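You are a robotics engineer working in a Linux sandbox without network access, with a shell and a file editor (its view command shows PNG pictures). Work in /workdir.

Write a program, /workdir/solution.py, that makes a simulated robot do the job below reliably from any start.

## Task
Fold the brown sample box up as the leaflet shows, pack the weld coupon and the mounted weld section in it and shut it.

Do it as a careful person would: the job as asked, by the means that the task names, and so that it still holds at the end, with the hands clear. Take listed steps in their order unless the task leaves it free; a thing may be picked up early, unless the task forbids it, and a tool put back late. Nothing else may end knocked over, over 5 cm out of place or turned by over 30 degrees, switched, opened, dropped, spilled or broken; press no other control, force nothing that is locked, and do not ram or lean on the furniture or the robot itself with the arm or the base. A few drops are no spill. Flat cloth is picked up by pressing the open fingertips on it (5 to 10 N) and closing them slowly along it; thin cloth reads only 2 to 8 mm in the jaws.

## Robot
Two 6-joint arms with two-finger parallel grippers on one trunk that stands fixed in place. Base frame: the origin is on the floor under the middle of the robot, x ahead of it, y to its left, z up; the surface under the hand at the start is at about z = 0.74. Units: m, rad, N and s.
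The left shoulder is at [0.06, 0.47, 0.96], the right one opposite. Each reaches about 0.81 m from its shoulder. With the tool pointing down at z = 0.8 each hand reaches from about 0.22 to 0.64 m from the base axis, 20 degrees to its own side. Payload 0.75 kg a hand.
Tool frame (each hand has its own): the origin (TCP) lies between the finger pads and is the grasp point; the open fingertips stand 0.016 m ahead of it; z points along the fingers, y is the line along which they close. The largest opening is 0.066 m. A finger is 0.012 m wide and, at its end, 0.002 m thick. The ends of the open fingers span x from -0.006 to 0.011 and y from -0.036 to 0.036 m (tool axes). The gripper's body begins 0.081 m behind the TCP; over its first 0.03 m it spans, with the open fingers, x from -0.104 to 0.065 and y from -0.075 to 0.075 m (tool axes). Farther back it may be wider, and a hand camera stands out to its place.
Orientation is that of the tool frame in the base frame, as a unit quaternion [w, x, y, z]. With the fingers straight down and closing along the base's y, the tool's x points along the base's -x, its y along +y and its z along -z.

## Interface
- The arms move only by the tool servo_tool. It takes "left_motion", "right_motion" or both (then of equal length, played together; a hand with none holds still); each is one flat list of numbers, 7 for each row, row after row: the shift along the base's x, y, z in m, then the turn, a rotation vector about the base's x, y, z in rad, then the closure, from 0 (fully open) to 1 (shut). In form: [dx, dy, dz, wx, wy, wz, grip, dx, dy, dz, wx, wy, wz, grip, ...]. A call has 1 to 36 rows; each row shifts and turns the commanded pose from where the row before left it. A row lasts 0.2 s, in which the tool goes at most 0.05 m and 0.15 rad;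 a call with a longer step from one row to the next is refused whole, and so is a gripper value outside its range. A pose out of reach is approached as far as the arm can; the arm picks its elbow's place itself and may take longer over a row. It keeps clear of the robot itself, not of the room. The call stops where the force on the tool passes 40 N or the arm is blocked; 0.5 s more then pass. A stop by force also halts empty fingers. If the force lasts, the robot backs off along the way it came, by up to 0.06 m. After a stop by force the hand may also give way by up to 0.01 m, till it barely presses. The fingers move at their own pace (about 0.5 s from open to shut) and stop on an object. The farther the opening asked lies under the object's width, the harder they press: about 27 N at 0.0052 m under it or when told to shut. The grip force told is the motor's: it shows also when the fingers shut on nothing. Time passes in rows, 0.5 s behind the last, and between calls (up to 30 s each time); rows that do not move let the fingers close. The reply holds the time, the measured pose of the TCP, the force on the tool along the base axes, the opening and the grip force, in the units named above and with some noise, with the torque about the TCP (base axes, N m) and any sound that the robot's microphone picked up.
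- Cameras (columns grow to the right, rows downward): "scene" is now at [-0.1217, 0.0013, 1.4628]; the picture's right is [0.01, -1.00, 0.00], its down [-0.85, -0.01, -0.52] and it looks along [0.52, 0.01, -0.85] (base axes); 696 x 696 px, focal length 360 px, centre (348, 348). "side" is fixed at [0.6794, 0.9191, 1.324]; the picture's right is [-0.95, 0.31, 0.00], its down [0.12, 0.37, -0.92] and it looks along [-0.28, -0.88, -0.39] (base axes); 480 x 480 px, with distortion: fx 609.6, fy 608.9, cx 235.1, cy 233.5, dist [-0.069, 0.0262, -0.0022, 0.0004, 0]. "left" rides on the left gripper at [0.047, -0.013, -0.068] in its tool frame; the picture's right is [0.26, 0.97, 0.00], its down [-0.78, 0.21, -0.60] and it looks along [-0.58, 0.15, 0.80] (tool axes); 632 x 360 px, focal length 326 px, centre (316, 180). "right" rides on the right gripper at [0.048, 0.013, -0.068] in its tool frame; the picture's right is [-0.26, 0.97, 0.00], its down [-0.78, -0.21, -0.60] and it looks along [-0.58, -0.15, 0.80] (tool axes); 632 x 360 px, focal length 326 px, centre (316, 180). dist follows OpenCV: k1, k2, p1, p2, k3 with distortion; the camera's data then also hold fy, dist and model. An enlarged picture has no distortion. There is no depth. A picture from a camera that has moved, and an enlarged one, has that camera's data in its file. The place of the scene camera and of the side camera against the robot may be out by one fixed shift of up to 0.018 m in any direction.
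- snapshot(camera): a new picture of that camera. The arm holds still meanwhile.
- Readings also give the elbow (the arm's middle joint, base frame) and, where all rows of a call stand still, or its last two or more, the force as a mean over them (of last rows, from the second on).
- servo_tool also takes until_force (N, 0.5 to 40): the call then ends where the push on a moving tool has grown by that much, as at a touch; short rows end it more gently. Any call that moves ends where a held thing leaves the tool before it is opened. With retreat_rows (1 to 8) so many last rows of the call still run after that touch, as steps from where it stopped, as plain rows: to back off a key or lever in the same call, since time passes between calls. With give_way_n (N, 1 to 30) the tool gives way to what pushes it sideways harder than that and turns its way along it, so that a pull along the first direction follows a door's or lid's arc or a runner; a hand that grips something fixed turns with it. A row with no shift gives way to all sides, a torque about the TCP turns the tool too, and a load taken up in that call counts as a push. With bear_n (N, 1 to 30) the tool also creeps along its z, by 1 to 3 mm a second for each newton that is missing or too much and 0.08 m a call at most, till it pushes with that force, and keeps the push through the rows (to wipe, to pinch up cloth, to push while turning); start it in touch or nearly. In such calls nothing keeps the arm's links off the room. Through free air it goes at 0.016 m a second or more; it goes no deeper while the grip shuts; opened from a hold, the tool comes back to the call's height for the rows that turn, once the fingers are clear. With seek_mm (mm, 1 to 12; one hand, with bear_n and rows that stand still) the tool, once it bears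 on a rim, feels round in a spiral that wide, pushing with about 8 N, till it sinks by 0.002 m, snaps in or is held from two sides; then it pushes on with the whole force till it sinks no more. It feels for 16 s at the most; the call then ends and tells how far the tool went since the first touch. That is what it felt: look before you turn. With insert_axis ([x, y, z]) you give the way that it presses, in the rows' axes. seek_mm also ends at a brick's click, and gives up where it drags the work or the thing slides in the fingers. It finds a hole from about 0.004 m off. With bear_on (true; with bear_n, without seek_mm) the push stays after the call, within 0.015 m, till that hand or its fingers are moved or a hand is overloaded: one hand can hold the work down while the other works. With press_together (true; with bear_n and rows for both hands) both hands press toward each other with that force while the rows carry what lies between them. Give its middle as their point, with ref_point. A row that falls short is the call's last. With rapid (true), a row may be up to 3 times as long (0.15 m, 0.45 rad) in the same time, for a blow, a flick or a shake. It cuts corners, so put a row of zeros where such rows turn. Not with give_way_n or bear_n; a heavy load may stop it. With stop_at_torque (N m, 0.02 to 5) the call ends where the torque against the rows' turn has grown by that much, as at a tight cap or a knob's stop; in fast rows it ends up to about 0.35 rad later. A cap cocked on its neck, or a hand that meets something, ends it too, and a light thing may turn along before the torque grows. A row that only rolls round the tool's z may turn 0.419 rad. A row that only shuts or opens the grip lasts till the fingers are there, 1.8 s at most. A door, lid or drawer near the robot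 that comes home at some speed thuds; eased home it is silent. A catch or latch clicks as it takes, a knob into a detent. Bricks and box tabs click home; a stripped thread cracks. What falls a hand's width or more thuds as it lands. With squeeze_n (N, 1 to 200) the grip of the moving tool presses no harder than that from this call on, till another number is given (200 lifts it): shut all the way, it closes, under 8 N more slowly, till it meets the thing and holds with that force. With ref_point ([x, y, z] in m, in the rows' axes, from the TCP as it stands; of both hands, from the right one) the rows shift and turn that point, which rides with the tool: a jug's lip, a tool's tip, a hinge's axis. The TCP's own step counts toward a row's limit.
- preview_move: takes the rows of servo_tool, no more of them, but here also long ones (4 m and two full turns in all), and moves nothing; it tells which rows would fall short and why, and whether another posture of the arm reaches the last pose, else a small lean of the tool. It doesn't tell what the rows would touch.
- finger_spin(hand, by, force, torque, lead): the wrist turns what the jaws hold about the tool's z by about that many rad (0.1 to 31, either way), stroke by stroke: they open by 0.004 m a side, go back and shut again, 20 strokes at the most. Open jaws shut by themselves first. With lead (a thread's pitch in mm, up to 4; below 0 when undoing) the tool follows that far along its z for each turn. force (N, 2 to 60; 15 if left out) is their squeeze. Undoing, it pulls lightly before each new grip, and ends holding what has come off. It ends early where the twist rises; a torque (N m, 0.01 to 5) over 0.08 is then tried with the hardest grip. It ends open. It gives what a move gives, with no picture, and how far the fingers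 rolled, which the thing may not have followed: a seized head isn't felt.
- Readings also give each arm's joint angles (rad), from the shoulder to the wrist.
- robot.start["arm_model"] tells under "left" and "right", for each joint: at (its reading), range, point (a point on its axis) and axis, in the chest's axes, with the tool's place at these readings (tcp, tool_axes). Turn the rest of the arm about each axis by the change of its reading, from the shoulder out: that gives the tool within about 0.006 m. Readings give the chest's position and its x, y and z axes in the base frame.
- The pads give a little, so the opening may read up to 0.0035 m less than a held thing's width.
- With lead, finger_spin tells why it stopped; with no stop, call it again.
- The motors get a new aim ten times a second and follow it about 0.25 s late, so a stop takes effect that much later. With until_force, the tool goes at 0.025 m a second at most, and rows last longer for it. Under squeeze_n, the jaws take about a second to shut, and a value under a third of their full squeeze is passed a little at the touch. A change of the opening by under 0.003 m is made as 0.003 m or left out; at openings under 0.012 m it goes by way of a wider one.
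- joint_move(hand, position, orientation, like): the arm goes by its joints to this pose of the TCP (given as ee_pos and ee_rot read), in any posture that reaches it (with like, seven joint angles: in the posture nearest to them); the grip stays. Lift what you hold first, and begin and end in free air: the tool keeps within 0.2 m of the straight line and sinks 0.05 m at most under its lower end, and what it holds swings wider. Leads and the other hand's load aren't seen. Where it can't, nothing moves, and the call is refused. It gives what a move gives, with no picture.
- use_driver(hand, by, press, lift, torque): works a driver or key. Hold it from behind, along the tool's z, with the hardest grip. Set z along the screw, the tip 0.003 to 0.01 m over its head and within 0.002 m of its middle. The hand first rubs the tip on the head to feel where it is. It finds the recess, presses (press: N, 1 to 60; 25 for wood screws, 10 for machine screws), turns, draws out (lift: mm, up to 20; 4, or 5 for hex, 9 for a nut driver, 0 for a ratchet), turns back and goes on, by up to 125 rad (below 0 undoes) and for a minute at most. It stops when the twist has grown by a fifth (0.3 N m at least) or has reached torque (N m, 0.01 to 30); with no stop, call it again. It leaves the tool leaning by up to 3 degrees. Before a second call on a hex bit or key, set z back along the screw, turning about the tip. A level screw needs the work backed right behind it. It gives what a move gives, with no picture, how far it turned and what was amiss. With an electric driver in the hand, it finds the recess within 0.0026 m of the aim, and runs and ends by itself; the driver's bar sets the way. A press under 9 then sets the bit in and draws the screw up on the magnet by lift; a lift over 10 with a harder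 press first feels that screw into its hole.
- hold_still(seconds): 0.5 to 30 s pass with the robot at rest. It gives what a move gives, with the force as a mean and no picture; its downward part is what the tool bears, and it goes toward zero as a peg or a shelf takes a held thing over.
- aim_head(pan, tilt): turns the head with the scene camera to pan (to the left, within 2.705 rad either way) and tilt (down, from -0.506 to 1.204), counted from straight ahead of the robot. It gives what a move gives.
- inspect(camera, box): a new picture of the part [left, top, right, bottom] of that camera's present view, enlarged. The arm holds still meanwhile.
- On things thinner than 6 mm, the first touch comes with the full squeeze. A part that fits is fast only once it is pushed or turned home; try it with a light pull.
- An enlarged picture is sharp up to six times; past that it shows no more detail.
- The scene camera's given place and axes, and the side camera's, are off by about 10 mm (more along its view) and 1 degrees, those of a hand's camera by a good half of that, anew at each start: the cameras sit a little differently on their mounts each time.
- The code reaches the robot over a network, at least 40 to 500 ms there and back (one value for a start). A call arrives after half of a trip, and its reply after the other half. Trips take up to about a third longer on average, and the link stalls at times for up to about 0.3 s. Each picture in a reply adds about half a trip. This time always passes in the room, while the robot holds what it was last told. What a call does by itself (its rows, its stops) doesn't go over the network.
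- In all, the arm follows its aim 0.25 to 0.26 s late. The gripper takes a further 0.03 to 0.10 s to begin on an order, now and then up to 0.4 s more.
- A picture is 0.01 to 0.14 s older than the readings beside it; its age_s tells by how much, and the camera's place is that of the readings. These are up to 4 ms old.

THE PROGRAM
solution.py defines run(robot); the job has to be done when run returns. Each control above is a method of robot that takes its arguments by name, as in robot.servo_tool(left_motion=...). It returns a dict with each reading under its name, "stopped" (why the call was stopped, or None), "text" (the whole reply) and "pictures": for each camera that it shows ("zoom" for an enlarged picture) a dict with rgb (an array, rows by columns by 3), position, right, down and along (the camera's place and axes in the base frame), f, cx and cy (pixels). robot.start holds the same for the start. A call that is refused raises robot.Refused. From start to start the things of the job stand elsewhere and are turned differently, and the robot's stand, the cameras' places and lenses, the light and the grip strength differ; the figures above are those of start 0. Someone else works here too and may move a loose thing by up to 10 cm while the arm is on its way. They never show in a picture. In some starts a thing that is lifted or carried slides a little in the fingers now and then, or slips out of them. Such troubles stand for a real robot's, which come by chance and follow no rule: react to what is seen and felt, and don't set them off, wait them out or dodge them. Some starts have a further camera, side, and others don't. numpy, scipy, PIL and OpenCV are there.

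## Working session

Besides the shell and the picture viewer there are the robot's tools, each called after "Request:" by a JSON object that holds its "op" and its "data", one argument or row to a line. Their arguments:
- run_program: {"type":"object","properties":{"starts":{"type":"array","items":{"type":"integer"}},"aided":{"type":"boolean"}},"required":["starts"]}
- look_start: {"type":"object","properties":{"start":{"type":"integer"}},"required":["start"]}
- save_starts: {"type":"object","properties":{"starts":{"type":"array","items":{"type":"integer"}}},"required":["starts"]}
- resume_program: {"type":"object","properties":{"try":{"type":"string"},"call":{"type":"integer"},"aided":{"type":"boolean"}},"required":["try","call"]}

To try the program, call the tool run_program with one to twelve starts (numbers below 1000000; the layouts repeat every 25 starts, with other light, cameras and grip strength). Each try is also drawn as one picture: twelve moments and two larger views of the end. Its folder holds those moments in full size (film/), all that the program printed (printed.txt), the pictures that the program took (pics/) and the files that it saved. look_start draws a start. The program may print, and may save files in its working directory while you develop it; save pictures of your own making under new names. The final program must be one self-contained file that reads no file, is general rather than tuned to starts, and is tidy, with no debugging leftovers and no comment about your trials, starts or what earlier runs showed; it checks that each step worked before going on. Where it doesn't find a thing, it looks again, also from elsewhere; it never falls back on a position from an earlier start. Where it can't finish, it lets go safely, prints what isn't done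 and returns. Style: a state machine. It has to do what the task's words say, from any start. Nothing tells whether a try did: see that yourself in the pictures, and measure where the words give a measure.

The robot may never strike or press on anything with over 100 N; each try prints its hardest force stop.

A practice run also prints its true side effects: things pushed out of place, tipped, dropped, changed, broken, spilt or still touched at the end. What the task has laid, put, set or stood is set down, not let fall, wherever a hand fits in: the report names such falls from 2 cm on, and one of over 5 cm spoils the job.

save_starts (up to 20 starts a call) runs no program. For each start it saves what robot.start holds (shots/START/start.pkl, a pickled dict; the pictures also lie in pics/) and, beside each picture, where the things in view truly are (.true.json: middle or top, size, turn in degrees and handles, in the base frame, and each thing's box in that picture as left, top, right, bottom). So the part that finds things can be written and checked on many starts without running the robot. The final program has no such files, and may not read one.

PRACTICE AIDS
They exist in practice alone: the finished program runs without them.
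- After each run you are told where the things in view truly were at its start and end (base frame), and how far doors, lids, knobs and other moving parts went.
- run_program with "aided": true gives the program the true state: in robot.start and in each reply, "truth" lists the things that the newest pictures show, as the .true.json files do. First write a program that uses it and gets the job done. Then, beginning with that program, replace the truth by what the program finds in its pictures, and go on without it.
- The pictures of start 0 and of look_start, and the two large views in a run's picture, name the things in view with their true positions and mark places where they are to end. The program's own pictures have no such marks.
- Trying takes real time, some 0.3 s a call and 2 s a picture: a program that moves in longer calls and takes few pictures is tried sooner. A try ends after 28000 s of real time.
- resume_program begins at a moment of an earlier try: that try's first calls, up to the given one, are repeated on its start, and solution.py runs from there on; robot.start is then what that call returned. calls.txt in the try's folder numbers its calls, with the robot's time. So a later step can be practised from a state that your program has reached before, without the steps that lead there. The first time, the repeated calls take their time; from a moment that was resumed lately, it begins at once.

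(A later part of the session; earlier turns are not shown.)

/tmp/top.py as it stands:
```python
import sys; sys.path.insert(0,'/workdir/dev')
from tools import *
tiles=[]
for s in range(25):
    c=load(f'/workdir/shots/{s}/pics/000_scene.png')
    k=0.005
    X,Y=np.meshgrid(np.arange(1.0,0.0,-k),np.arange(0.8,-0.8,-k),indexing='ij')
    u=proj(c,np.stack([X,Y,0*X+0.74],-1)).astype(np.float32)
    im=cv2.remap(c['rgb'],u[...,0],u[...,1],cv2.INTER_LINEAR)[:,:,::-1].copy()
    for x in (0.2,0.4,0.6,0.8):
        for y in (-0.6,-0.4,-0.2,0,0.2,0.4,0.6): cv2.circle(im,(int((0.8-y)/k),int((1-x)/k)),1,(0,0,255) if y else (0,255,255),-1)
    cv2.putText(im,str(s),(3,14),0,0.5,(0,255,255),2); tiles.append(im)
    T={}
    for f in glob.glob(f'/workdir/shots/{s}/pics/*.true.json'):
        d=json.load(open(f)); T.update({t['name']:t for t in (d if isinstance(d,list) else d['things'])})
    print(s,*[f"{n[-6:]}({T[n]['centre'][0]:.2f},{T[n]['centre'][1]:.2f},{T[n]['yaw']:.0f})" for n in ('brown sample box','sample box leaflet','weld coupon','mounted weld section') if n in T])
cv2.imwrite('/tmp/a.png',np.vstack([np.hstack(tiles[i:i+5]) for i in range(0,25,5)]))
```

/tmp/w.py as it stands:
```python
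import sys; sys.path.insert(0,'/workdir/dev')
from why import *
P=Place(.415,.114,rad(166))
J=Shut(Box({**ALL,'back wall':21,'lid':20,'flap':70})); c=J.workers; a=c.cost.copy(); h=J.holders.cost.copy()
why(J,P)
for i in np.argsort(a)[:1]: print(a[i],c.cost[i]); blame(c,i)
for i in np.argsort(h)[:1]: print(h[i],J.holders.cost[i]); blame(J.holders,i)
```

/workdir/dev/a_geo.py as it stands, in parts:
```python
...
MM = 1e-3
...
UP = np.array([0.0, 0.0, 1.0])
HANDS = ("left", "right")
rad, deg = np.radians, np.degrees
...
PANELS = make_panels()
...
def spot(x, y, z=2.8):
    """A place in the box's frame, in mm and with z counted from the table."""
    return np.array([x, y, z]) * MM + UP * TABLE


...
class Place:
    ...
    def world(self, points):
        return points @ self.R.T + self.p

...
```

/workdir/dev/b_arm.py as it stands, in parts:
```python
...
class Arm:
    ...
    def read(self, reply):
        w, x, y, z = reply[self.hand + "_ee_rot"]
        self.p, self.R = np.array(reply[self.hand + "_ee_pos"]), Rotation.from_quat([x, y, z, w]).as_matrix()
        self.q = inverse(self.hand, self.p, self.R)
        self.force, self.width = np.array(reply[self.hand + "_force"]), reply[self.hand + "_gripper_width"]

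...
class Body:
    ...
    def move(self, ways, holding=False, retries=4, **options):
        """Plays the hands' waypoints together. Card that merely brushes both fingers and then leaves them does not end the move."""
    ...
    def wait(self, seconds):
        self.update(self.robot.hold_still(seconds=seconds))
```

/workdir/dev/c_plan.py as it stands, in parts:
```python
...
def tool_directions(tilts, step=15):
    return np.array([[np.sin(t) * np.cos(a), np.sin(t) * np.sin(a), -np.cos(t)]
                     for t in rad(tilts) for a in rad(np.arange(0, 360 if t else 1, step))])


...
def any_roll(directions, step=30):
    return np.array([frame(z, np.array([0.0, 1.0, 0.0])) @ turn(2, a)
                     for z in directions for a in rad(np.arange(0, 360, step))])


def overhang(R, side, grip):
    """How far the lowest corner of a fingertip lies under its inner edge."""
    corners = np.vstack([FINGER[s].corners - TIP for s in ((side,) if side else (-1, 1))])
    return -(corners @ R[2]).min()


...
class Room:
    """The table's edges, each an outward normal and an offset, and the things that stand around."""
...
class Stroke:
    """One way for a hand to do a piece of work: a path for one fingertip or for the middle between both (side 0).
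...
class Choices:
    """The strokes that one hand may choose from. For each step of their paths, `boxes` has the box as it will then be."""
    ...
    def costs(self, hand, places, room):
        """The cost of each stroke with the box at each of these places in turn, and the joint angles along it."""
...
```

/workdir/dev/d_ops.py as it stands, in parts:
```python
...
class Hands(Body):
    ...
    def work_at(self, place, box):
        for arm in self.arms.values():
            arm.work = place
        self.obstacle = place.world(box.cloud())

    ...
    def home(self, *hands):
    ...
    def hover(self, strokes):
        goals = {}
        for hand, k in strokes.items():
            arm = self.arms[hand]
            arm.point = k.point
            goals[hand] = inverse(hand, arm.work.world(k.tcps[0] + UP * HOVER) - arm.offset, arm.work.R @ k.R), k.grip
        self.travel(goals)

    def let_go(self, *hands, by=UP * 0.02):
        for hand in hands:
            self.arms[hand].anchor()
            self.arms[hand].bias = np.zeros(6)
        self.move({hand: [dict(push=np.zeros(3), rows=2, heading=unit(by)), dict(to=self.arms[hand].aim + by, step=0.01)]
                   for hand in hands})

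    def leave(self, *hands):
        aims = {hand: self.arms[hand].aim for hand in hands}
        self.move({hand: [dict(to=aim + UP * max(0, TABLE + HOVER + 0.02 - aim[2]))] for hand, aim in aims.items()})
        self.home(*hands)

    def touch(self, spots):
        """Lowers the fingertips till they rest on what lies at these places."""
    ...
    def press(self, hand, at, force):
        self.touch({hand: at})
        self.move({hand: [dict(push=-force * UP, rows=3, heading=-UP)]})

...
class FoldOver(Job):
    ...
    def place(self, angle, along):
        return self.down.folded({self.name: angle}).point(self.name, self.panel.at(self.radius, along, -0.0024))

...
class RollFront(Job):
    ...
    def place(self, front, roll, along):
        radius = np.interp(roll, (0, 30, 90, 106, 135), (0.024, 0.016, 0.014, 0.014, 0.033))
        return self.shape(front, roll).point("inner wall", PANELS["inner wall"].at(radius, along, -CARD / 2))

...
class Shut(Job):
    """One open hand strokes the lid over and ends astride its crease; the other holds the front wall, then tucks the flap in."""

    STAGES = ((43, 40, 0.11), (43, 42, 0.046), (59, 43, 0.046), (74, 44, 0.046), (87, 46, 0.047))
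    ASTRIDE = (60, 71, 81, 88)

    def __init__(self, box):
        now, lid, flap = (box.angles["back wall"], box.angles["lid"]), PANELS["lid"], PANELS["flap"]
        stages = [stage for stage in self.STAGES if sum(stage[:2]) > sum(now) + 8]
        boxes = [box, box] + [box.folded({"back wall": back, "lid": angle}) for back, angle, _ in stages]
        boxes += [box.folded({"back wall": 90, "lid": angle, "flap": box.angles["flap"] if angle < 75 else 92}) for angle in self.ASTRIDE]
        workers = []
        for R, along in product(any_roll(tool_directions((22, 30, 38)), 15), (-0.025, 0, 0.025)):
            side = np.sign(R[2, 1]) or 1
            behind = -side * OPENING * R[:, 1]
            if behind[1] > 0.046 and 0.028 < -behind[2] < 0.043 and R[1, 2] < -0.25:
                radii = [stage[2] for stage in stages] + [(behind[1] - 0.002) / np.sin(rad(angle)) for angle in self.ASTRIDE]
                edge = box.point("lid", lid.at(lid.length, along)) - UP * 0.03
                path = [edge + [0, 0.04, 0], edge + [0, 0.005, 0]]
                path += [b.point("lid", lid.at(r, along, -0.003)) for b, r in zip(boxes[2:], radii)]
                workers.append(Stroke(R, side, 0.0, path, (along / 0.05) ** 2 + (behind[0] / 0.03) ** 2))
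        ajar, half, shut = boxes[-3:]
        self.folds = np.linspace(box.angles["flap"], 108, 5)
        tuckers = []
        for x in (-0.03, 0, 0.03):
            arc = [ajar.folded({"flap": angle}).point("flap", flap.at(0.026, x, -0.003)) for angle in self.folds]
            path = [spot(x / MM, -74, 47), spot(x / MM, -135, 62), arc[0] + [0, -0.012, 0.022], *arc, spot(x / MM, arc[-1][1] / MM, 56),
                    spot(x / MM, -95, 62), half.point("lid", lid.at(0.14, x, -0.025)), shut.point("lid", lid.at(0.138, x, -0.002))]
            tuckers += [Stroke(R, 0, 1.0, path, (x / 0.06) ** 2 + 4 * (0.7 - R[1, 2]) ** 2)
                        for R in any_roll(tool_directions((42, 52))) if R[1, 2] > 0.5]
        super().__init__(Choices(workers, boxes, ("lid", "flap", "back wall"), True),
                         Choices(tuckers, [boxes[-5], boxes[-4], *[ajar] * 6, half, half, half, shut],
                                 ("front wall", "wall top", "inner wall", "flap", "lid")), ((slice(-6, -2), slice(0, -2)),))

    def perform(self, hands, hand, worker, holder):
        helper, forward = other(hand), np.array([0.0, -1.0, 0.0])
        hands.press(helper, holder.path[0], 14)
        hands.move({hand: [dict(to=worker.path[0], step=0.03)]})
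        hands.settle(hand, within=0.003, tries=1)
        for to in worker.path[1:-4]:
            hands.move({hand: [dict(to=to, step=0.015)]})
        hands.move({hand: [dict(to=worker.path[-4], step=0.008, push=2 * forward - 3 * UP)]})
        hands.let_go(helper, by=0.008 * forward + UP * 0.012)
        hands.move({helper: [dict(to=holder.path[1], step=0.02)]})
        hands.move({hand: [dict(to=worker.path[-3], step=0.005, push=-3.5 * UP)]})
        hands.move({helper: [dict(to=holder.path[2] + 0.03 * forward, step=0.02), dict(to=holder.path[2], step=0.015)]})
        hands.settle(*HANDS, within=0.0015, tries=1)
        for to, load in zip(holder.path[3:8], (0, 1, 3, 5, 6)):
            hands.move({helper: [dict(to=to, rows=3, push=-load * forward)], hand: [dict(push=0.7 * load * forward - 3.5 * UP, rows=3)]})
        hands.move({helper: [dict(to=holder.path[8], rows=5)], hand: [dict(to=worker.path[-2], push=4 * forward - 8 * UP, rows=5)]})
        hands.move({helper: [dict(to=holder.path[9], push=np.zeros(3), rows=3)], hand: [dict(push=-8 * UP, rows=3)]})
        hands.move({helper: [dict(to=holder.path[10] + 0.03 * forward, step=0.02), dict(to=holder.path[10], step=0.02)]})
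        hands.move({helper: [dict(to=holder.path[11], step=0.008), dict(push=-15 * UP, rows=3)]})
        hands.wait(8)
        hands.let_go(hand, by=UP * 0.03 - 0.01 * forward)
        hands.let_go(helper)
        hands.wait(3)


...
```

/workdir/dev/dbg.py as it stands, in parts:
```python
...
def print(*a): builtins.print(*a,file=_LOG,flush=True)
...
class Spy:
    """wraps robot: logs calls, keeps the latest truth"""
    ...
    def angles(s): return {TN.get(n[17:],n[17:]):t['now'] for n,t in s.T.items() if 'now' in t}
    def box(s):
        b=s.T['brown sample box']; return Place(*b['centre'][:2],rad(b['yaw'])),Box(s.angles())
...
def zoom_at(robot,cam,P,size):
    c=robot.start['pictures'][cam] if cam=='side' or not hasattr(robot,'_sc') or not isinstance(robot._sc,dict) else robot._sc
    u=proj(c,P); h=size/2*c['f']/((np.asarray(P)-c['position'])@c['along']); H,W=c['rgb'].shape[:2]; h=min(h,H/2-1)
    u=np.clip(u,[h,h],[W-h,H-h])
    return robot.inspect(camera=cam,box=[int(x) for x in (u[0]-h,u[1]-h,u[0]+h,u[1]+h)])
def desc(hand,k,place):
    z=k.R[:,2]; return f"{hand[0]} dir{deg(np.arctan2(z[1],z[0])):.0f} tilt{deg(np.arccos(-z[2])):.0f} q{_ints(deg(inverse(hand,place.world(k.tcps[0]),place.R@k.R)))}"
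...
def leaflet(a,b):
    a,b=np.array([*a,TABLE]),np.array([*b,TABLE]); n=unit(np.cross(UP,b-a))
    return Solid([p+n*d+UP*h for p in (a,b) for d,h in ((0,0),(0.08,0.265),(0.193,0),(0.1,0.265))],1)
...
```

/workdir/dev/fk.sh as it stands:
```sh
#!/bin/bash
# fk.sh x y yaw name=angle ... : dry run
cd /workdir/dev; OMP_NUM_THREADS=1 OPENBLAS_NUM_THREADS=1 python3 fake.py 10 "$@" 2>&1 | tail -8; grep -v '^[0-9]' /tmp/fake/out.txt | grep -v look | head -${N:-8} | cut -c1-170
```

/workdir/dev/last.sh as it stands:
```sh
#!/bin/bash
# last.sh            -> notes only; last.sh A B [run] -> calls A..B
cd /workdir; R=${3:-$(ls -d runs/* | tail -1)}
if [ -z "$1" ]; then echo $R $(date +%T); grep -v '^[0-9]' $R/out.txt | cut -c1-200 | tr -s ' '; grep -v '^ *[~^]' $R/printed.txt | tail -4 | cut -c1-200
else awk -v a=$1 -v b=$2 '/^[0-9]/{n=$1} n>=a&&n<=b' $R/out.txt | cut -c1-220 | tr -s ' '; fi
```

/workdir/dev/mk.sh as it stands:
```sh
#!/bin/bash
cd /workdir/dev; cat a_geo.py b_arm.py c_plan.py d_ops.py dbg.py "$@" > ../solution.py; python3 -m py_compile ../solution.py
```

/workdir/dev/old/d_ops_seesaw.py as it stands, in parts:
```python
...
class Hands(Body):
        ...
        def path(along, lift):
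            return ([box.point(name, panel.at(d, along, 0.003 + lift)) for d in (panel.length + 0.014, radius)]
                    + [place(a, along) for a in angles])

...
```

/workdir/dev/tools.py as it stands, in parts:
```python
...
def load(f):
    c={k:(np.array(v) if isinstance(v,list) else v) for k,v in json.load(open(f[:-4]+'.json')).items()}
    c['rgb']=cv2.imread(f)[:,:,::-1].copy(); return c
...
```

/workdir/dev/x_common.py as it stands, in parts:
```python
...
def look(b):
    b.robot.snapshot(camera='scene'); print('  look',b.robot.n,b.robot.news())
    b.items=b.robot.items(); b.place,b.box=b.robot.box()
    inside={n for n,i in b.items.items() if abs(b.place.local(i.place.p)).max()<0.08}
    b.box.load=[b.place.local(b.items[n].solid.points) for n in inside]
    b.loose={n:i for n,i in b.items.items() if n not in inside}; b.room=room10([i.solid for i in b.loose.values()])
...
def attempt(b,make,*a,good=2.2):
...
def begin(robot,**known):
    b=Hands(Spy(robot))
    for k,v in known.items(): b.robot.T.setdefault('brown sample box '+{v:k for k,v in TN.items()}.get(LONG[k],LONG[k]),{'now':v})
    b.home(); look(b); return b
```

```bash
cd /workdir; ./dev/last.sh 0 300 | grep "TROUBLE\|do \|stopped" | cut -c1-150; ./dev/last.sh 0 300 | grep -v "touch\|travel\|home" | sed -n '/Shut/,$p' | cut -c1-220; ls runs/043_start10/pics | grep png
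```

```text
 do 2 CreaseBack 3.0 l dir94 tilt20 q[-37 24 119 -35 33 -84] | r dir-60 tilt30 q[46 51 74 37 46 40] |
 do 20 Transfer weld coupon 0.0 l dir0 tilt0 q[-27 33 103 0 44 -70] |
 do 37 Transfer mounted weld section 0.2 l dir0 tilt0 q[-18 54 61 0 65 -69] |
 do 55 Shut 0.0 r dir-75 tilt30 q[34 15 124 49 34 11] | l dir60 tilt52 q[-18 53 71 -45 87 59] |
80 perform l[-13 -105 70] e[-13 -38 -4] F[-1 -1 -1] | r[-14 35 64] e[-14 8 -7] F[2 4 3] fl=73.8 fw=89.4 box=(439,148,164.0,6) stopped in row 4 (left h
TROUBLE 80 stopped in row 4 (left hand): the arm was blocked; the commanded pose is now the measured one
 do 55 Shut 0.0 r dir-75 tilt30 q[34 15 124 49 34 11] | l dir60 tilt52 q[-18 53 71 -45 87 59] |
58 settle l[0 -75 54] e[0 -1 -1] F[7 -1 4] box=(417,115,165.0,0) 
61 press l[-2 -73 54] e[-2 1 0] F[1 0 20] wt=81.9 iw=97.1 
62 perform r[0 275 101] e[0 1 3] F[0 -1 3] wt=83.3 iw=95.8 
63 settle r[1 275 97] e[1 0 -1] F[0 1 2] wt=86.5 iw=92.6 
64 perform r[-3 240 98] e[-3 0 0] F[2 4 0] wt=90.2 iw=88.9 
65 perform r[-2 134 142] e[-2 1 -1] F[2 3 0] lid=43.6 Rbe=85.3 bw=41.0 
66 perform r[-3 126 79] e[-3 2 -1] F[2 5 2] 
67 perform r[-4 102 88] e[-4 2 -1] F[4 7 1] Rbe=87.1 Lbe=87.7 bw=58.3 
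68 perform r[-5 78 88] e[-5 2 -1] F[3 7 1] lid=46.6 Rbe=88.4 bw=73.5 
69 perform r[-5 56 85] e[-5 2 -1] F[4 8 2] Rbe=89.4 Lbe=89.5 bw=88.1 
70 perform r[-7 33 82] e[-7 6 -3] F[4 16 6] wt=91.6 iw=87.6 lid=59.7 bw=90.6 box=(419,116,165.0,0) 
71 let_go l[1 -82 61] e[4 2 -3] F[-7 2 -6] fl=68.3 lid=61.3 box=(418,125,164.0,3) 
72 perform l[3 -137 59] e[3 -2 -3] F[-6 -1 -4] lid=44.7 Rbe=88.0 Lbe=88.3 bw=68.2 box=(431,179,165.0,2) 
73 perform r[0 28 68] e[0 1 -4] F[0 2 4] lid=48.5 bw=71.5 
74 perform l[0 -111 102] e[0 -16 -2] F[-2 -5 -2] wt=90.5 fw=90.5 iw=88.6 Rbe=89.9 Lbe=89.9 bw=90.4 box=(432,171,165.0,20) 
75 settle l[-2 -105 105] e[-2 -10 1] F[0 -8 0] | r[-6 31 65] e[-6 4 -7] F[0 6 1] lid=57.8 box=(433,166,166.0,21) 
76 perform l[-5 -105 80] e[-5 -22 -2] F[7 -12 4] | r[-11 33 65] e[-11 6 -7] F[0 9 4] fl=75.1 lid=64.6 box=(434,154,166.0,10) 
77 perform l[-7 -104 75] e[-7 -25 -4] F[8 -14 3] | r[-12 34 64] e[-12 7 -7] F[1 12 5] fl=76.7 box=(435,151,166.0,9) 
78 perform l[-8 -104 74] e[-8 -29 -3] F[8 -19 3] | r[-13 34 65] e[-13 7 -7] F[-3 9 9] box=(436,150,166.0,8) 
79 perform l[-12 -104 71] e[-12 -33 -4] F[9 -21 2] | r[-14 34 64] e[-14 7 -7] F[0 16 7] fl=77.7 box=(438,148,165.0,7) 
80 perform l[-13 -105 70] e[-13 -38 -4] F[-1 -1 -1] | r[-14 35 64] e[-14 8 -7] F[2 4 3] fl=73.8 fw=89.4 box=(439,148,164.0,6) stopped in row 4 (left hand): the arm was blocked; the commanded pose is now the measured one
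TROUBLE 80 stopped in row 4 (left hand): the arm was blocked; the commanded pose is now the measured one
81 let_go r[-14 37 79] e[0 2 -6] F[0 0 -3] | l[-13 -107 87] e[0 -2 -3] F[-7 1 -4] lid=44.1 bw=87.0 box=(441,156,165.0,13) 
82 leave r[-14 37 115] e[1 2 -5] F[0 0 -3] | l[-12 -107 116] e[2 -2 -4] F[0 -1 -4] wt=89.3 iw=89.9 lid=42.7 Rbe=88.8 Lbe=89.0 bw=79.6 box=(442,171,165.0,25) 
 look 85 fl=72.5 wt=86.4 iw=92.7 lid=31.3 Rbe=86.0 bw=46.2 box=(417,277,173.0,0)
86 _run_code 
 look 87 
523_scene.png
525_scene.png
543_scene.png
560_scene.png
578_scene.png
608_scene.png
610_scene.png
611_zoom.png
```

```bash
cd /workdir/dev
python - <<'EOF'
s=open('d_ops.py').read()
s=s.replace("STAGES = ((43, 40, 0.11), (43, 42, 0.046), (59, 43, 0.046), (74, 44, 0.046), (87, 46, 0.047))\n    ASTRIDE = (60, 71, 81, 88)",
"STAGES = ((43, 40, 0.11), (43, 42, 0.046), (59, 43, 0.046), (74, 44, 0.046), (87, 46, 0.046), (90, 54, 0.046), (90, 70, 0.046))\n    ASTRIDE = (71, 81, 88)")
s=s.replace("[(behind[1] - 0.002) / np.sin(rad(angle))","[(behind[1] - 0.001) / np.sin(rad(angle))")
s=s.replace("path = [spot(x / MM, -74, 47), spot(x / MM, -135, 62),","path = [spot(x / MM, -58, 46), spot(x / MM, -135, 66),")
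s=s.replace("for R in any_roll(tool_directions((42, 52))) if R[1, 2] > 0.5]","for R in any_roll(tool_directions((50, 56), 15)) if R[1, 2] > 0.7]")
s=s.replace("4 * (0.7 - R[1, 2]) ** 2)\n","4 * (0.8 - R[1, 2]))\n")
s=s.replace("hands.press(helper, holder.path[0], 14)","hands.press(helper, holder.path[0], 20)")
s=s.replace("""        hands.move({hand: [dict(to=worker.path[-4], step=0.008, push=2 * forward - 3 * UP)]})
        hands.let_go(helper, by=0.008 * forward + UP * 0.012)
        hands.move({helper: [dict(to=holder.path[1], step=0.02)]})
        hands.move({hand: [dict(to=worker.path[-3], step=0.005, push=-3.5 * UP)]})
""","""        hands.let_go(helper, by=0.008 * forward + UP * 0.016)
        hands.move({helper: [dict(to=holder.path[1], step=0.02)]})
        hands.move({hand: [dict(to=to, step=0.005, push=-3.5 * UP) for to in worker.path[-4:-2]]})
""")
open('d_ops.py','w').write(s)
EOF
cat > e15.py <<'EOF'

def run(robot):
    b=begin(robot,Rs=89,Ls=89,Lfe=89,Rfe=89,fw=89.5,wt=80,iw=98.6,Rbe=82,Lbe=86,Rw=98,Lw=99,fl=70,lid=22,bw=22); A=lambda n:b.box.angles[n]
    b.robot._sc=b.robot.last['pictures']['scene']
    attempt(b,Shut,good=4)
    b.wait(30); look(b)
    zoom_at(b.robot,'scene',b.place.p+UP*0.78,0.36)
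EOF
./mk.sh x_common.py e15.py;  python /tmp/w.py | grep -v step | head -7; N=20 ./fk.sh 0.415 0.12 166 right_side=89 left_side=89 front_ear=89 front_wall=89.5 wall_top=80 inner_wall=99 back_ear=85 box_lid=19 lid_wing=98 lid_flap=70 back_wall=20; sed -n 515,518p ../runs/043_start10/calls.txt
```

```text
standing 0.0
workers 228 own 228 box 138 0.0 left 0 inf right 56 0.0
holders 288 own 288 box 264 -0.1 left 235 -0.1 right 0 inf
together 35948 -0.11615029022016676
plan -0.09149254219275978
1.361032002765635e-32 1.361032002765635e-32
z [-0.    -0.5   -0.866] y [-0.     0.866 -0.5  ] path [[0.0, 282.0, 89.0], [0.0, 247.0, 89.0], [0.0, 133.0, 143.0], [0.0, 124.0, 80.0], [0.0, 100.0, 88.0], [0.0, 76.0, 90.0], [0.0, 55.0, 85.0], [0.0, 46.0, 79.0], [0.0, 39.0, 68.0], [0.0, 26.0, 72.0], [0.0, 26.0, 61.0], [0.0, 25.0, 55.0]]
  do 3 Shut  0.3 r dir-75 tilt30 q[32 17 124 52 33 5] | l dir75 tilt50 q[-19 45 88 -53 70 107] |
515 1163.6 s servo_tool
516 1167.5 s servo_tool
517 1167.7 s snapshot
518 1172.7 s servo_tool
```

Request:
{"op": "resume_program", "data": {
  "try": "043_start10",
  "call": 517,
  "aided": true
}}

```text
start 10: the program ran to its end; ended at 1277 s after 40 calls; force stops 0; side effects: none; picture: runs/044_start10/film.png
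truly, at the start (base frame, m): brown sample box middle [0.433, -0.084, 0.741], turned 180.0 degrees; weld coupon middle [0.434, 0.28, 0.749], turned 43.0 degrees; brown sample box inside top [0.433, -0.085, 0.743], turned 180.0 degrees; mounted weld section middle [0.581, 0.296, 0.749], turned -99.0 degrees; brown sample box right side middle [0.317, -0.084, 0.741], turned to 0.0 degrees (shut 90.0, open 0.0); brown sample box right back ear middle [0.318, -0.189, 0.741], turned to 0.0 degrees (shut 90.0, open 0.0); brown sample box right front ear middle [0.318, 0.024, 0.741], turned to -0.0 degrees (shut 90.0, open 0.0); brown sample box back wall middle [0.433, -0.19, 0.741], turned to -0.0 degrees (shut 90.0, open 0.0); brown sample box front wall middle [0.433, 0.022, 0.741], turned to -0.0 degrees (shut 90.0, open 0.0); brown sample box wall top middle [0.433, 0.049, 0.741], turned to -0.0 degrees (shut 90.0, open 0.0); brown sample box inner wall middle [0.433, 0.076, 0.741], turned to 0.0 degrees (shut 90.0, open 0.0); brown sample box right lid wing middle [0.328, -0.293, 0.741], turned to 0.0 degrees (shut 90.0, open 0.0); brown sample box left side middle [0.549, -0.084, 0.741], turned to 0.0 degrees (shut 90.0, open 0.0); brown sample box lid middle [0.433, -0.29, 0.741], turned to 0.0 degrees (shut 90.0, open 0.0); brown sample box left back ear middle [0.549, -0.189, 0.741], turned to 0.0 degrees (shut 90.0, open 0.0); brown sample box left front ear middle [0.549, 0.024, 0.741], turned to -0.0 degrees (shut 90.0, open 0.0)
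truly, at the end (base frame, m): brown sample box middle [0.419, 0.122, 0.741], turned 164.0 degrees; weld coupon middle [0.441, 0.086, 0.752], turned -16.0 degrees; brown sample box inside top [0.418, 0.12, 0.743], turned 164.0 degrees; mounted weld section middle [0.372, 0.112, 0.752], turned -166.0 degrees; brown sample box wall top middle [0.44, 0.197, 0.789], turned to 94.4 degrees (shut 90.0, open 0.0); brown sample box right side middle [0.331, 0.148, 0.766], turned to 89.7 degrees (shut 90.0, open 0.0); brown sample box front wall middle [0.441, 0.201, 0.766], turned to 89.4 degrees (shut 90.0, open 0.0); brown sample box right lid wing middle [0.336, 0.141, 0.768], turned to 97.6 degrees (shut 90.0, open 0.0); brown sample box inner wall middle [0.439, 0.194, 0.765], turned to 84.8 degrees (shut 90.0, open 0.0); brown sample box lid flap middle [0.438, 0.189, 0.763], turned to 84.8 degrees (shut 90.0, open 0.0); brown sample box lid middle [0.417, 0.115, 0.786], turned to 94.9 degrees (shut 90.0, open 0.0); brown sample box right back ear middle [0.335, 0.065, 0.766], turned to 89.4 degrees (shut 90.0, open 0.0)
truly, parts that move: brown sample box right side turns from 90 (shut) to 0 (open) degrees: 0 at the start, 0 to 89.7 on the way, 89.7 at the end; brown sample box right back ear turns from 90 (shut) to 0 (open) degrees: 0 at the start, 0 to 90 on the way, 89.4 at the end; brown sample box right front ear turns from 90 (shut) to 0 (open) degrees: -0 at the start, -0 to -0 on the way, -0 at the end; brown sample box back wall turns from 90 (shut) to 0 (open) degrees: -0 at the start, -2 to 90.5 on the way, 87.6 at the end; brown sample box front wall turns from 90 (shut) to 0 (open) degrees: -0 at the start, -0 to 90.5 on the way, 89.4 at the end; brown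 sample box wall top turns from 90 (shut) to 0 (open) degrees: -0 at the start, -0 to 94.4 on the way, 94.4 at the end; brown sample box inner wall turns from 90 (shut) to 0 (open) degrees: 0 at the start, 0 to 98.6 on the way, 84.8 at the end; brown sample box right lid wing turns from 90 (shut) to 0 (open) degrees: 0 at the start, 0 to 98 on the way, 97.6 at the end
```

```bash
cd /workdir; ./dev/last.sh 0 300 | grep -v "touch\|travel\|home" | sed -n '/look/,$p' | cut -c1-220; ls runs/044_start10/pics | grep png
```

```text
 look 2 fl=66.9 wt=80.4 fw=89.5 iw=98.6 Rs=88.7 lid=22.0 Lw=99.1 Rw=98.0 Ls=89 Lfe=89 Rfe=89 Rbe=82 Lbe=86 bw=22 box=(416,115,165.0,0)
 do 2 Shut -0.1 r dir-75 tilt30 q[33 15 124 50 33 10] | l dir90 tilt56 q[-17 43 99 -68 63 -104] |
5 settle l[-1 -59 53] e[-1 -1 -1] F[5 1 2] 
8 press l[-2 -58 52] e[-2 0 -1] F[0 0 26] wt=93.1 iw=86.1 
9 perform r[1 277 95] e[1 0 0] F[-2 0 2] wt=94.0 
10 perform r[0 243 95] e[0 2 0] F[2 3 1] fw=89.6 iw=85.0 Rs=89.7 
11 perform r[-2 134 142] e[-2 1 -1] F[3 5 0] lid=44.1 Rbe=85.7 bw=40.4 
12 perform r[-2 126 79] e[-2 2 -1] F[1 4 2] lid=45.1 
13 perform r[-2 102 87] e[-2 3 -1] F[3 8 1] Rbe=87.4 Lbe=87.7 bw=57.4 
14 perform r[-3 80 89] e[-3 4 -1] F[2 8 1] Rbe=88.4 bw=72.6 
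15 perform r[-3 58 85] e[-3 3 0] F[3 8 1] Rbe=89.4 Lbe=89.4 bw=87.5 
16 perform r[-3 49 79] e[-3 2 0] F[4 9 2] lid=54.3 bw=90.5 
17 let_go l[0 -67 67] e[2 -1 0] F[-5 1 -4] box=(417,116,165.0,0) 
18 perform l[2 -137 65] e[2 -2 -1] F[5 0 2] 
19 perform r[-2 31 66] e[-2 5 -6] F[5 8 2] lid=74.1 box=(420,126,164.0,0) 
20 perform l[3 -95 105] e[3 0 1] F[-6 -1 -3] 
21 settle l[2 -96 106] e[2 -1 2] F[2 -1 -1] | r[-2 28 70] e[-2 2 -2] F[1 8 2] lid=69.8 box=(421,129,164.0,0) 
22 perform l[3 -86 79] e[3 -3 -3] F[3 -1 3] | r[3 26 69] e[3 1 -3] F[2 6 2] fl=76.7 lid=75.7 bw=87.0 
23 perform l[2 -82 75] e[2 -3 -4] F[4 -2 3] | r[2 25 69] e[2 -1 -3] F[3 8 2] fl=81.2 lid=77.9 bw=85.8 box=(421,127,164.0,0) 
24 perform l[1 -77 74] e[1 -1 -2] F[2 -4 2] | r[2 25 70] e[2 -1 -2] F[4 8 2] fl=98.2 box=(421,125,164.0,0) 
25 perform l[3 -69 72] e[3 2 -2] F[4 -3 3] | r[4 23 72] e[4 -3 0] F[3 8 3] fl=108.4 box=(418,120,164.0,0) 
26 perform l[3 -63 70] e[3 4 -3] F[3 -3 2] | r[4 23 72] e[4 -3 0] F[1 8 4] fl=125.7 box=(419,120,164.0,0) 
27 perform l[4 -58 54] e[4 9 -2] F[4 -5 1] | r[3 19 69] e[3 -6 8] F[-1 4 12] fl=136.3 lid=76.6 bw=89.2 box=(419,122,164.0,0) 
28 perform l[-2 -96 61] e[-2 -1 -1] F[-1 0 -4] | r[4 23 57] e[4 -2 -4] F[0 -2 4] fl=88.8 lid=90.2 bw=87.2 
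29 perform l[-1 -53 96] e[-1 0 0] F[-2 -1 -2] 
30 perform l[0 -58 51] e[0 -1 -6] F[1 1 16] fl=85.7 lid=94.0 box=(419,121,164.0,0) 
31 perform fl=84.8 lid=94.9 
32 let_go r[5 34 82] e[0 -1 0] F[-4 -8 -2] 
33 let_go l[2 -58 70] e[2 0 0] F[-4 1 -4] box=(419,122,164.0,0) 
34 perform 
35 leave r[5 35 120] e[0 0 0] F[-1 -5 -3] | l[2 -58 120] e[2 -1 0] F[-5 0 -3] 
 look 37 fl=84.8 wt=94.4 iw=84.8 Rs=89.7 lid=94.9 Ls=90.2 Rbe=89.4 Lbe=89.4 bw=87.6 box=(419,122,164.0,0)
38 _run_code 
 look 39 
580_scene.png
582_scene.png
618_scene.png
620_scene.png
621_zoom.png
```

View /workdir/runs/044_start10/pics/621_zoom.png

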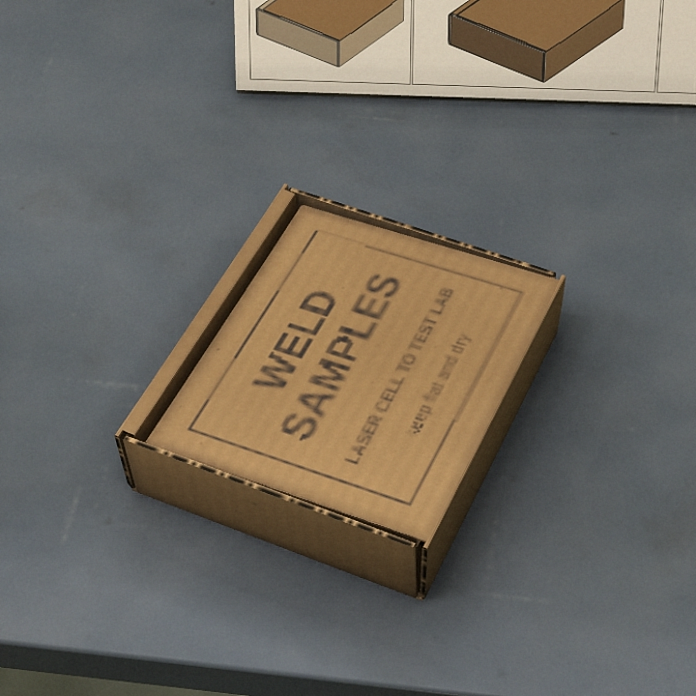

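```bash
cd /workdir/dev
mkdir -p ../backup; cp *.py ../backup/; cat top.py tools.py mont.py; python - <<'EOF'
import cv2,numpy as np,pickle
T=[]
for s in range(25):
    c=pickle.load(open(f'/workdir/shots/{s}/start.pkl','rb'))['pictures']['scene']
    im=c['rgb'][130:430,170:530,::-1].copy(); cv2.putText(im,str(s),(4,20),0,.7,(0,255,255),2); T.append(im)
cv2.imwrite('/tmp/a.png',np.vstack([np.hstack(T[i:i+5]) for i in range(0,25,5)]))
EOF
```

```text
import sys,cv2,numpy as np
from tools import load,proj
from mont import mont
def top(f,z=0.74,s=500):
    c=load(f); X,Y=np.meshgrid(np.linspace(0.95,0.05,int(.9*s)),np.linspace(0.7,-0.7,int(1.4*s)),indexing='ij')
    u=proj(c,np.stack([X,Y,X*0+z],-1)).astype(np.float32); I=cv2.remap(c['rgb'][:,:,::-1].copy(),u[...,0],u[...,1],1)
    for x in np.arange(.1,.95,.1):
        for y in np.arange(-.6,.7,.1): cv2.circle(I,(int((0.7-y)*s),int((0.95-x)*s)),1,(0,255,255),-1)
        cv2.putText(I,f'{x:.1f}',(0,int((0.95-x)*s)+4),0,.4,(0,255,255))
    for y in np.arange(-.6,.7,.2): cv2.putText(I,f'{y:.1f}',(int((0.7-y)*s)-10,I.shape[0]-3),0,.4,(0,255,255))
    return I
if __name__=='__main__': mont([top(f) for f in sys.argv[1:]],min(2,len(sys.argv)-1))
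from kin import *
import glob
def load(f):
    c={k:(np.array(v) if isinstance(v,list) else v) for k,v in json.load(open(f[:-4]+'.json')).items()}
    c['rgb']=cv2.imread(f)[:,:,::-1].copy(); return c
def proj(c,P):
    d=np.asarray(P,float)-c['position']; z=d@c['along']
    return np.stack([c['cx']+c['f']*(d@c['right'])/z,c['cy']+c.get('fy',c['f'])*(d@c['down'])/z],-1)
def readlog(run):
    out=[]
    with open(f'{run}/log.pkl','rb') as f:
        while True:
            try: out.append(pickle.load(f))
            except EOFError: return out
import sys,cv2,numpy as np
def mont(files,cols,size=None,out='/tmp/a.png',label=True):
    I=[cv2.imread(f) if isinstance(f,str) else f for f in files]
    if size: I=[cv2.resize(i,(size,int(i.shape[0]*size/i.shape[1])),interpolation=cv2.INTER_AREA) for i in I]
    H=max(i.shape[0] for i in I);W=max(i.shape[1] for i in I)
    rows=(len(I)+cols-1)//cols; M=np.zeros((H*rows,W*cols,3),np.uint8)
    for k,i in enumerate(I):
        i=i.copy()
        if label and isinstance(files[k],str): cv2.putText(i,files[k].split('/')[-1][:-4],(4,16),0,0.5,(0,255,255),1)
        M[k//cols*H:k//cols*H+i.shape[0],k%cols*W:k%cols*W+i.shape[1]]=i
    cv2.imwrite(out,M)
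if __name__=='__main__': mont(sys.argv[3:],int(sys.argv[1]),int(sys.argv[2]))
```

View /tmp/a.png

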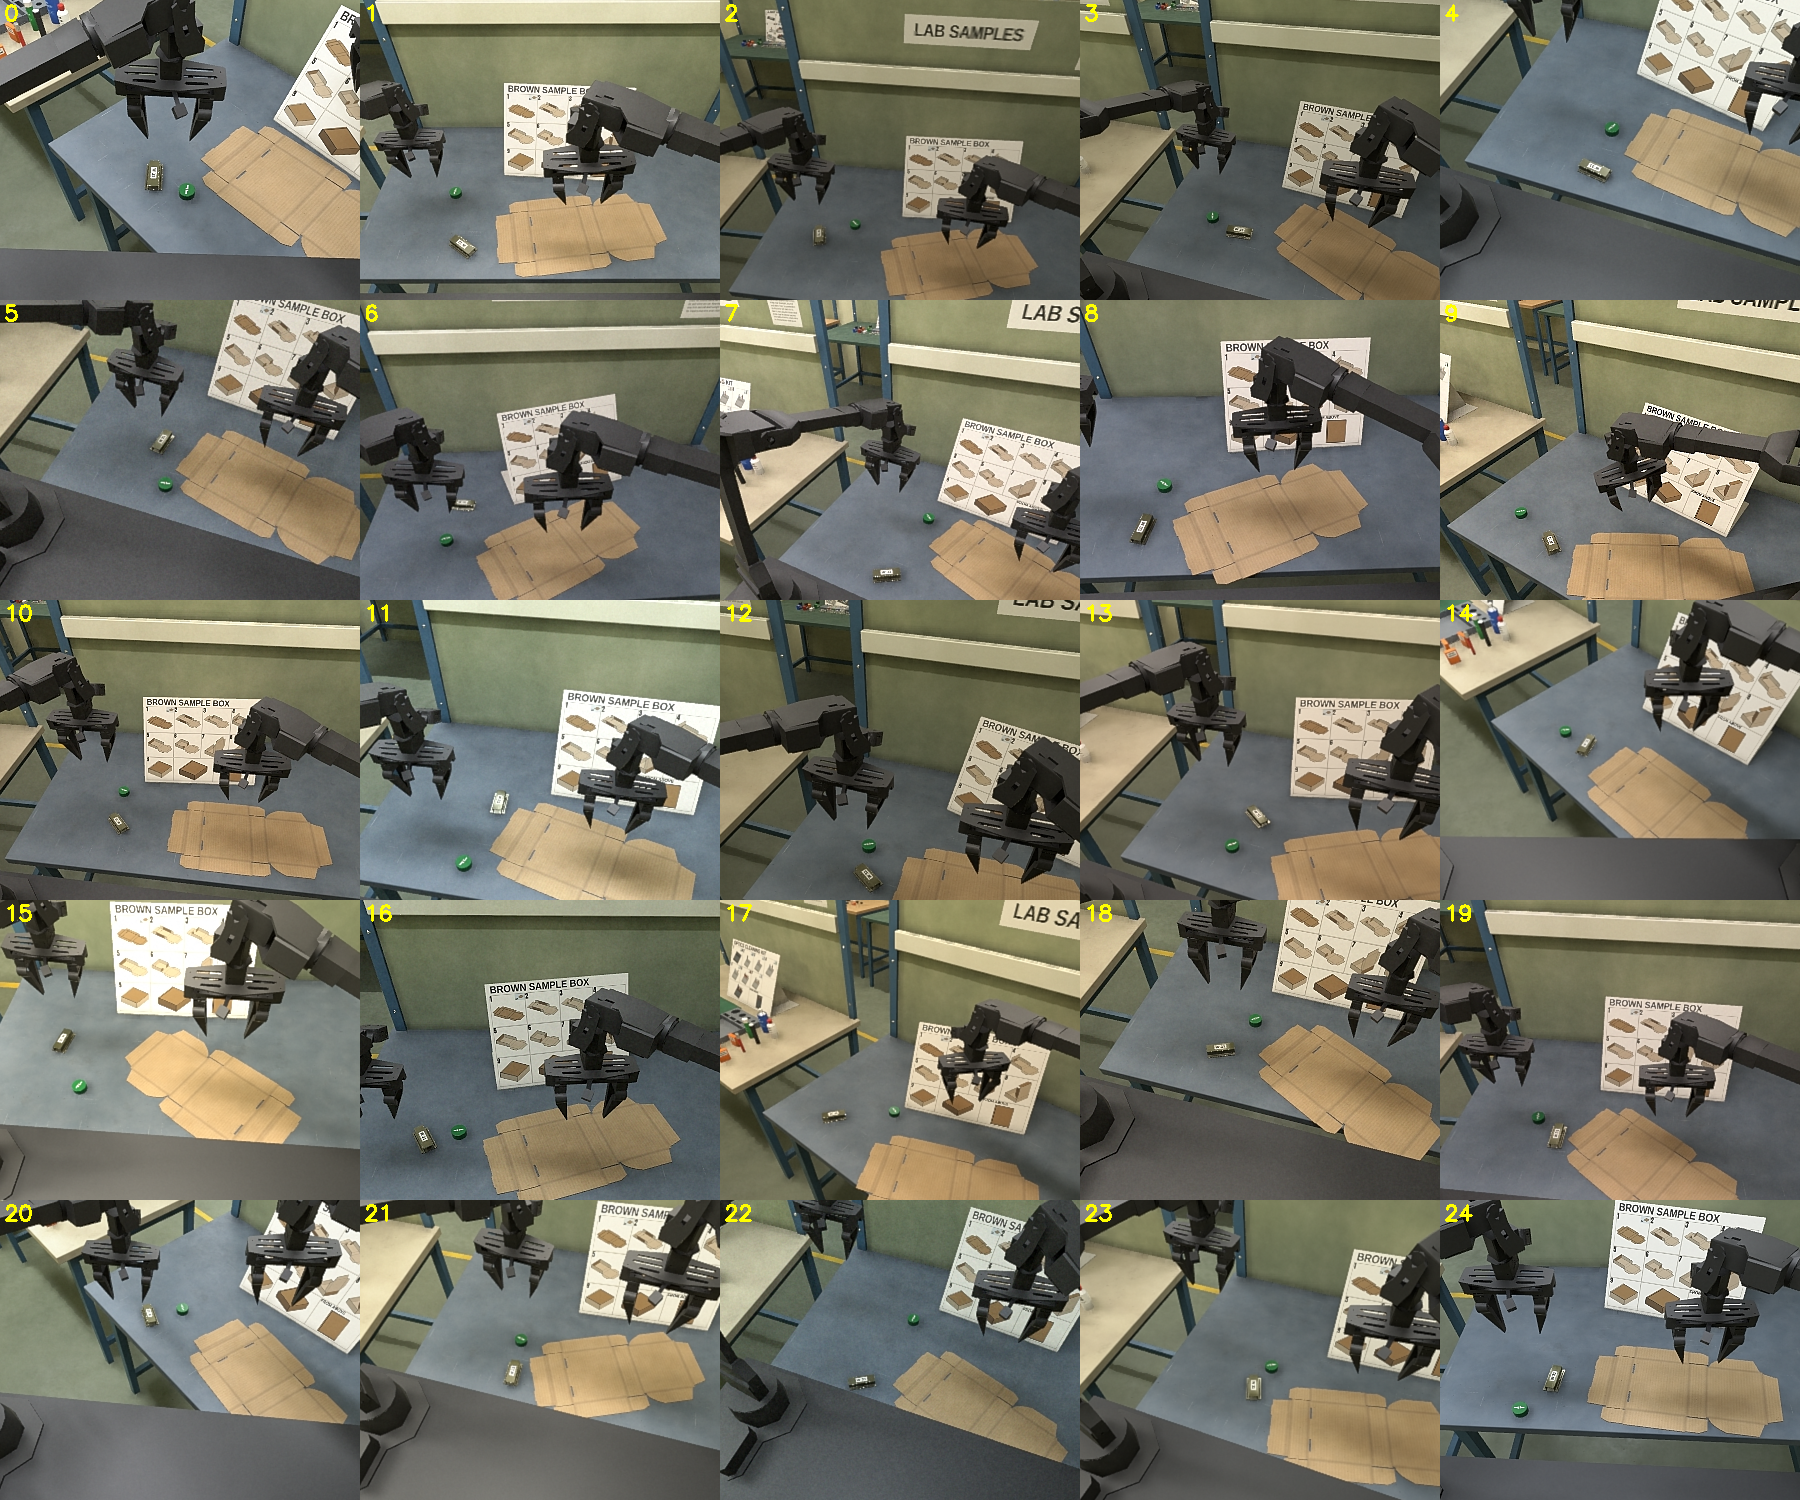

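```bash
cd /workdir/dev; cat > p1.py <<'EOF'

def run(robot):
    b=Hands(Spy(robot)); r=b.robot; b.home()
    r._sc=r.snapshot(camera='scene')['pictures']['scene']; place,box=r.box()
    zoom_at(r,'scene',np.array([0.48,0,0.74]),1.1); zoom_at(r,'scene',place.world(spot(0,70)),0.62)
    for h in HANDS: r.snapshot(camera=h)
    b.room=Room([(-1,0,0.2)],[leaflet((0.62,0.5),(0.62,-0.5))]); b.work_at(place,box)
    rng=np.random.default_rng(int(abs(place.yaw)*1000))
    for k in range(8):
        h=HANDS[k%2]; g=float(k//2%2); side=0 if g else 1
        T=[spot(rng.uniform(-110,110),rng.uniform(-130,130) if h=='left' else rng.uniform(0,250)) for _ in range(6)]
        C=Choices([Stroke(R,side if g or R[2,1]<0 else -1,g,[t+UP*overhang(R,0,1)]) for R in any_roll(tool_directions((0,25,42),30)) for t in T],[box],tuple(PANELS))
        c=C.costs(h,[place],b.room)[0]; ok=np.flatnonzero(c<1.0)
        if not len(ok): continue
        K=C.strokes[rng.choice(ok)]; print('pose',r.n,desc(h,K,place),K.side)
        b.hover({h:K}); r.tag='hover'; r.snapshot(camera=h); r.tag=''
        b.touch({h:K.path[0]}); r.tag='down'; r.snapshot(camera=h); zoom_at(r,'scene',place.world(K.path[0]),0.3); r.tag=''
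        b.let_go(h); b.leave(h)
EOF
./mk.sh p1.py; N=20 ./fk.sh
```

```text
                                 ~~~~~~~~~^^^^^^^^^^^^^^^^^^^^^^^^^^^^^^^^^^^^^^^^^
  File "/workdir/solution.py", line 267, in cloud
    return np.vstack([*(self.point(name, PANELS[name].points) for name in names), *self.load])
           ~~~~~~~~~^^^^^^^^^^^^^^^^^^^^^^^^^^^^^^^^^^^^^^^^^^^^^^^^^^^^^^^^^^^^^^^^^^^^^^^^^^
    return _nx.concatenate(arrs, 0, dtype=dtype, casting=casting)
           ~~~~~~~~~~~~~~~^^^^^^^^^^^^^^^^^^^^^^^^^^^^^^^^^^^^^^^
ValueError: need at least one array to concatenate
```

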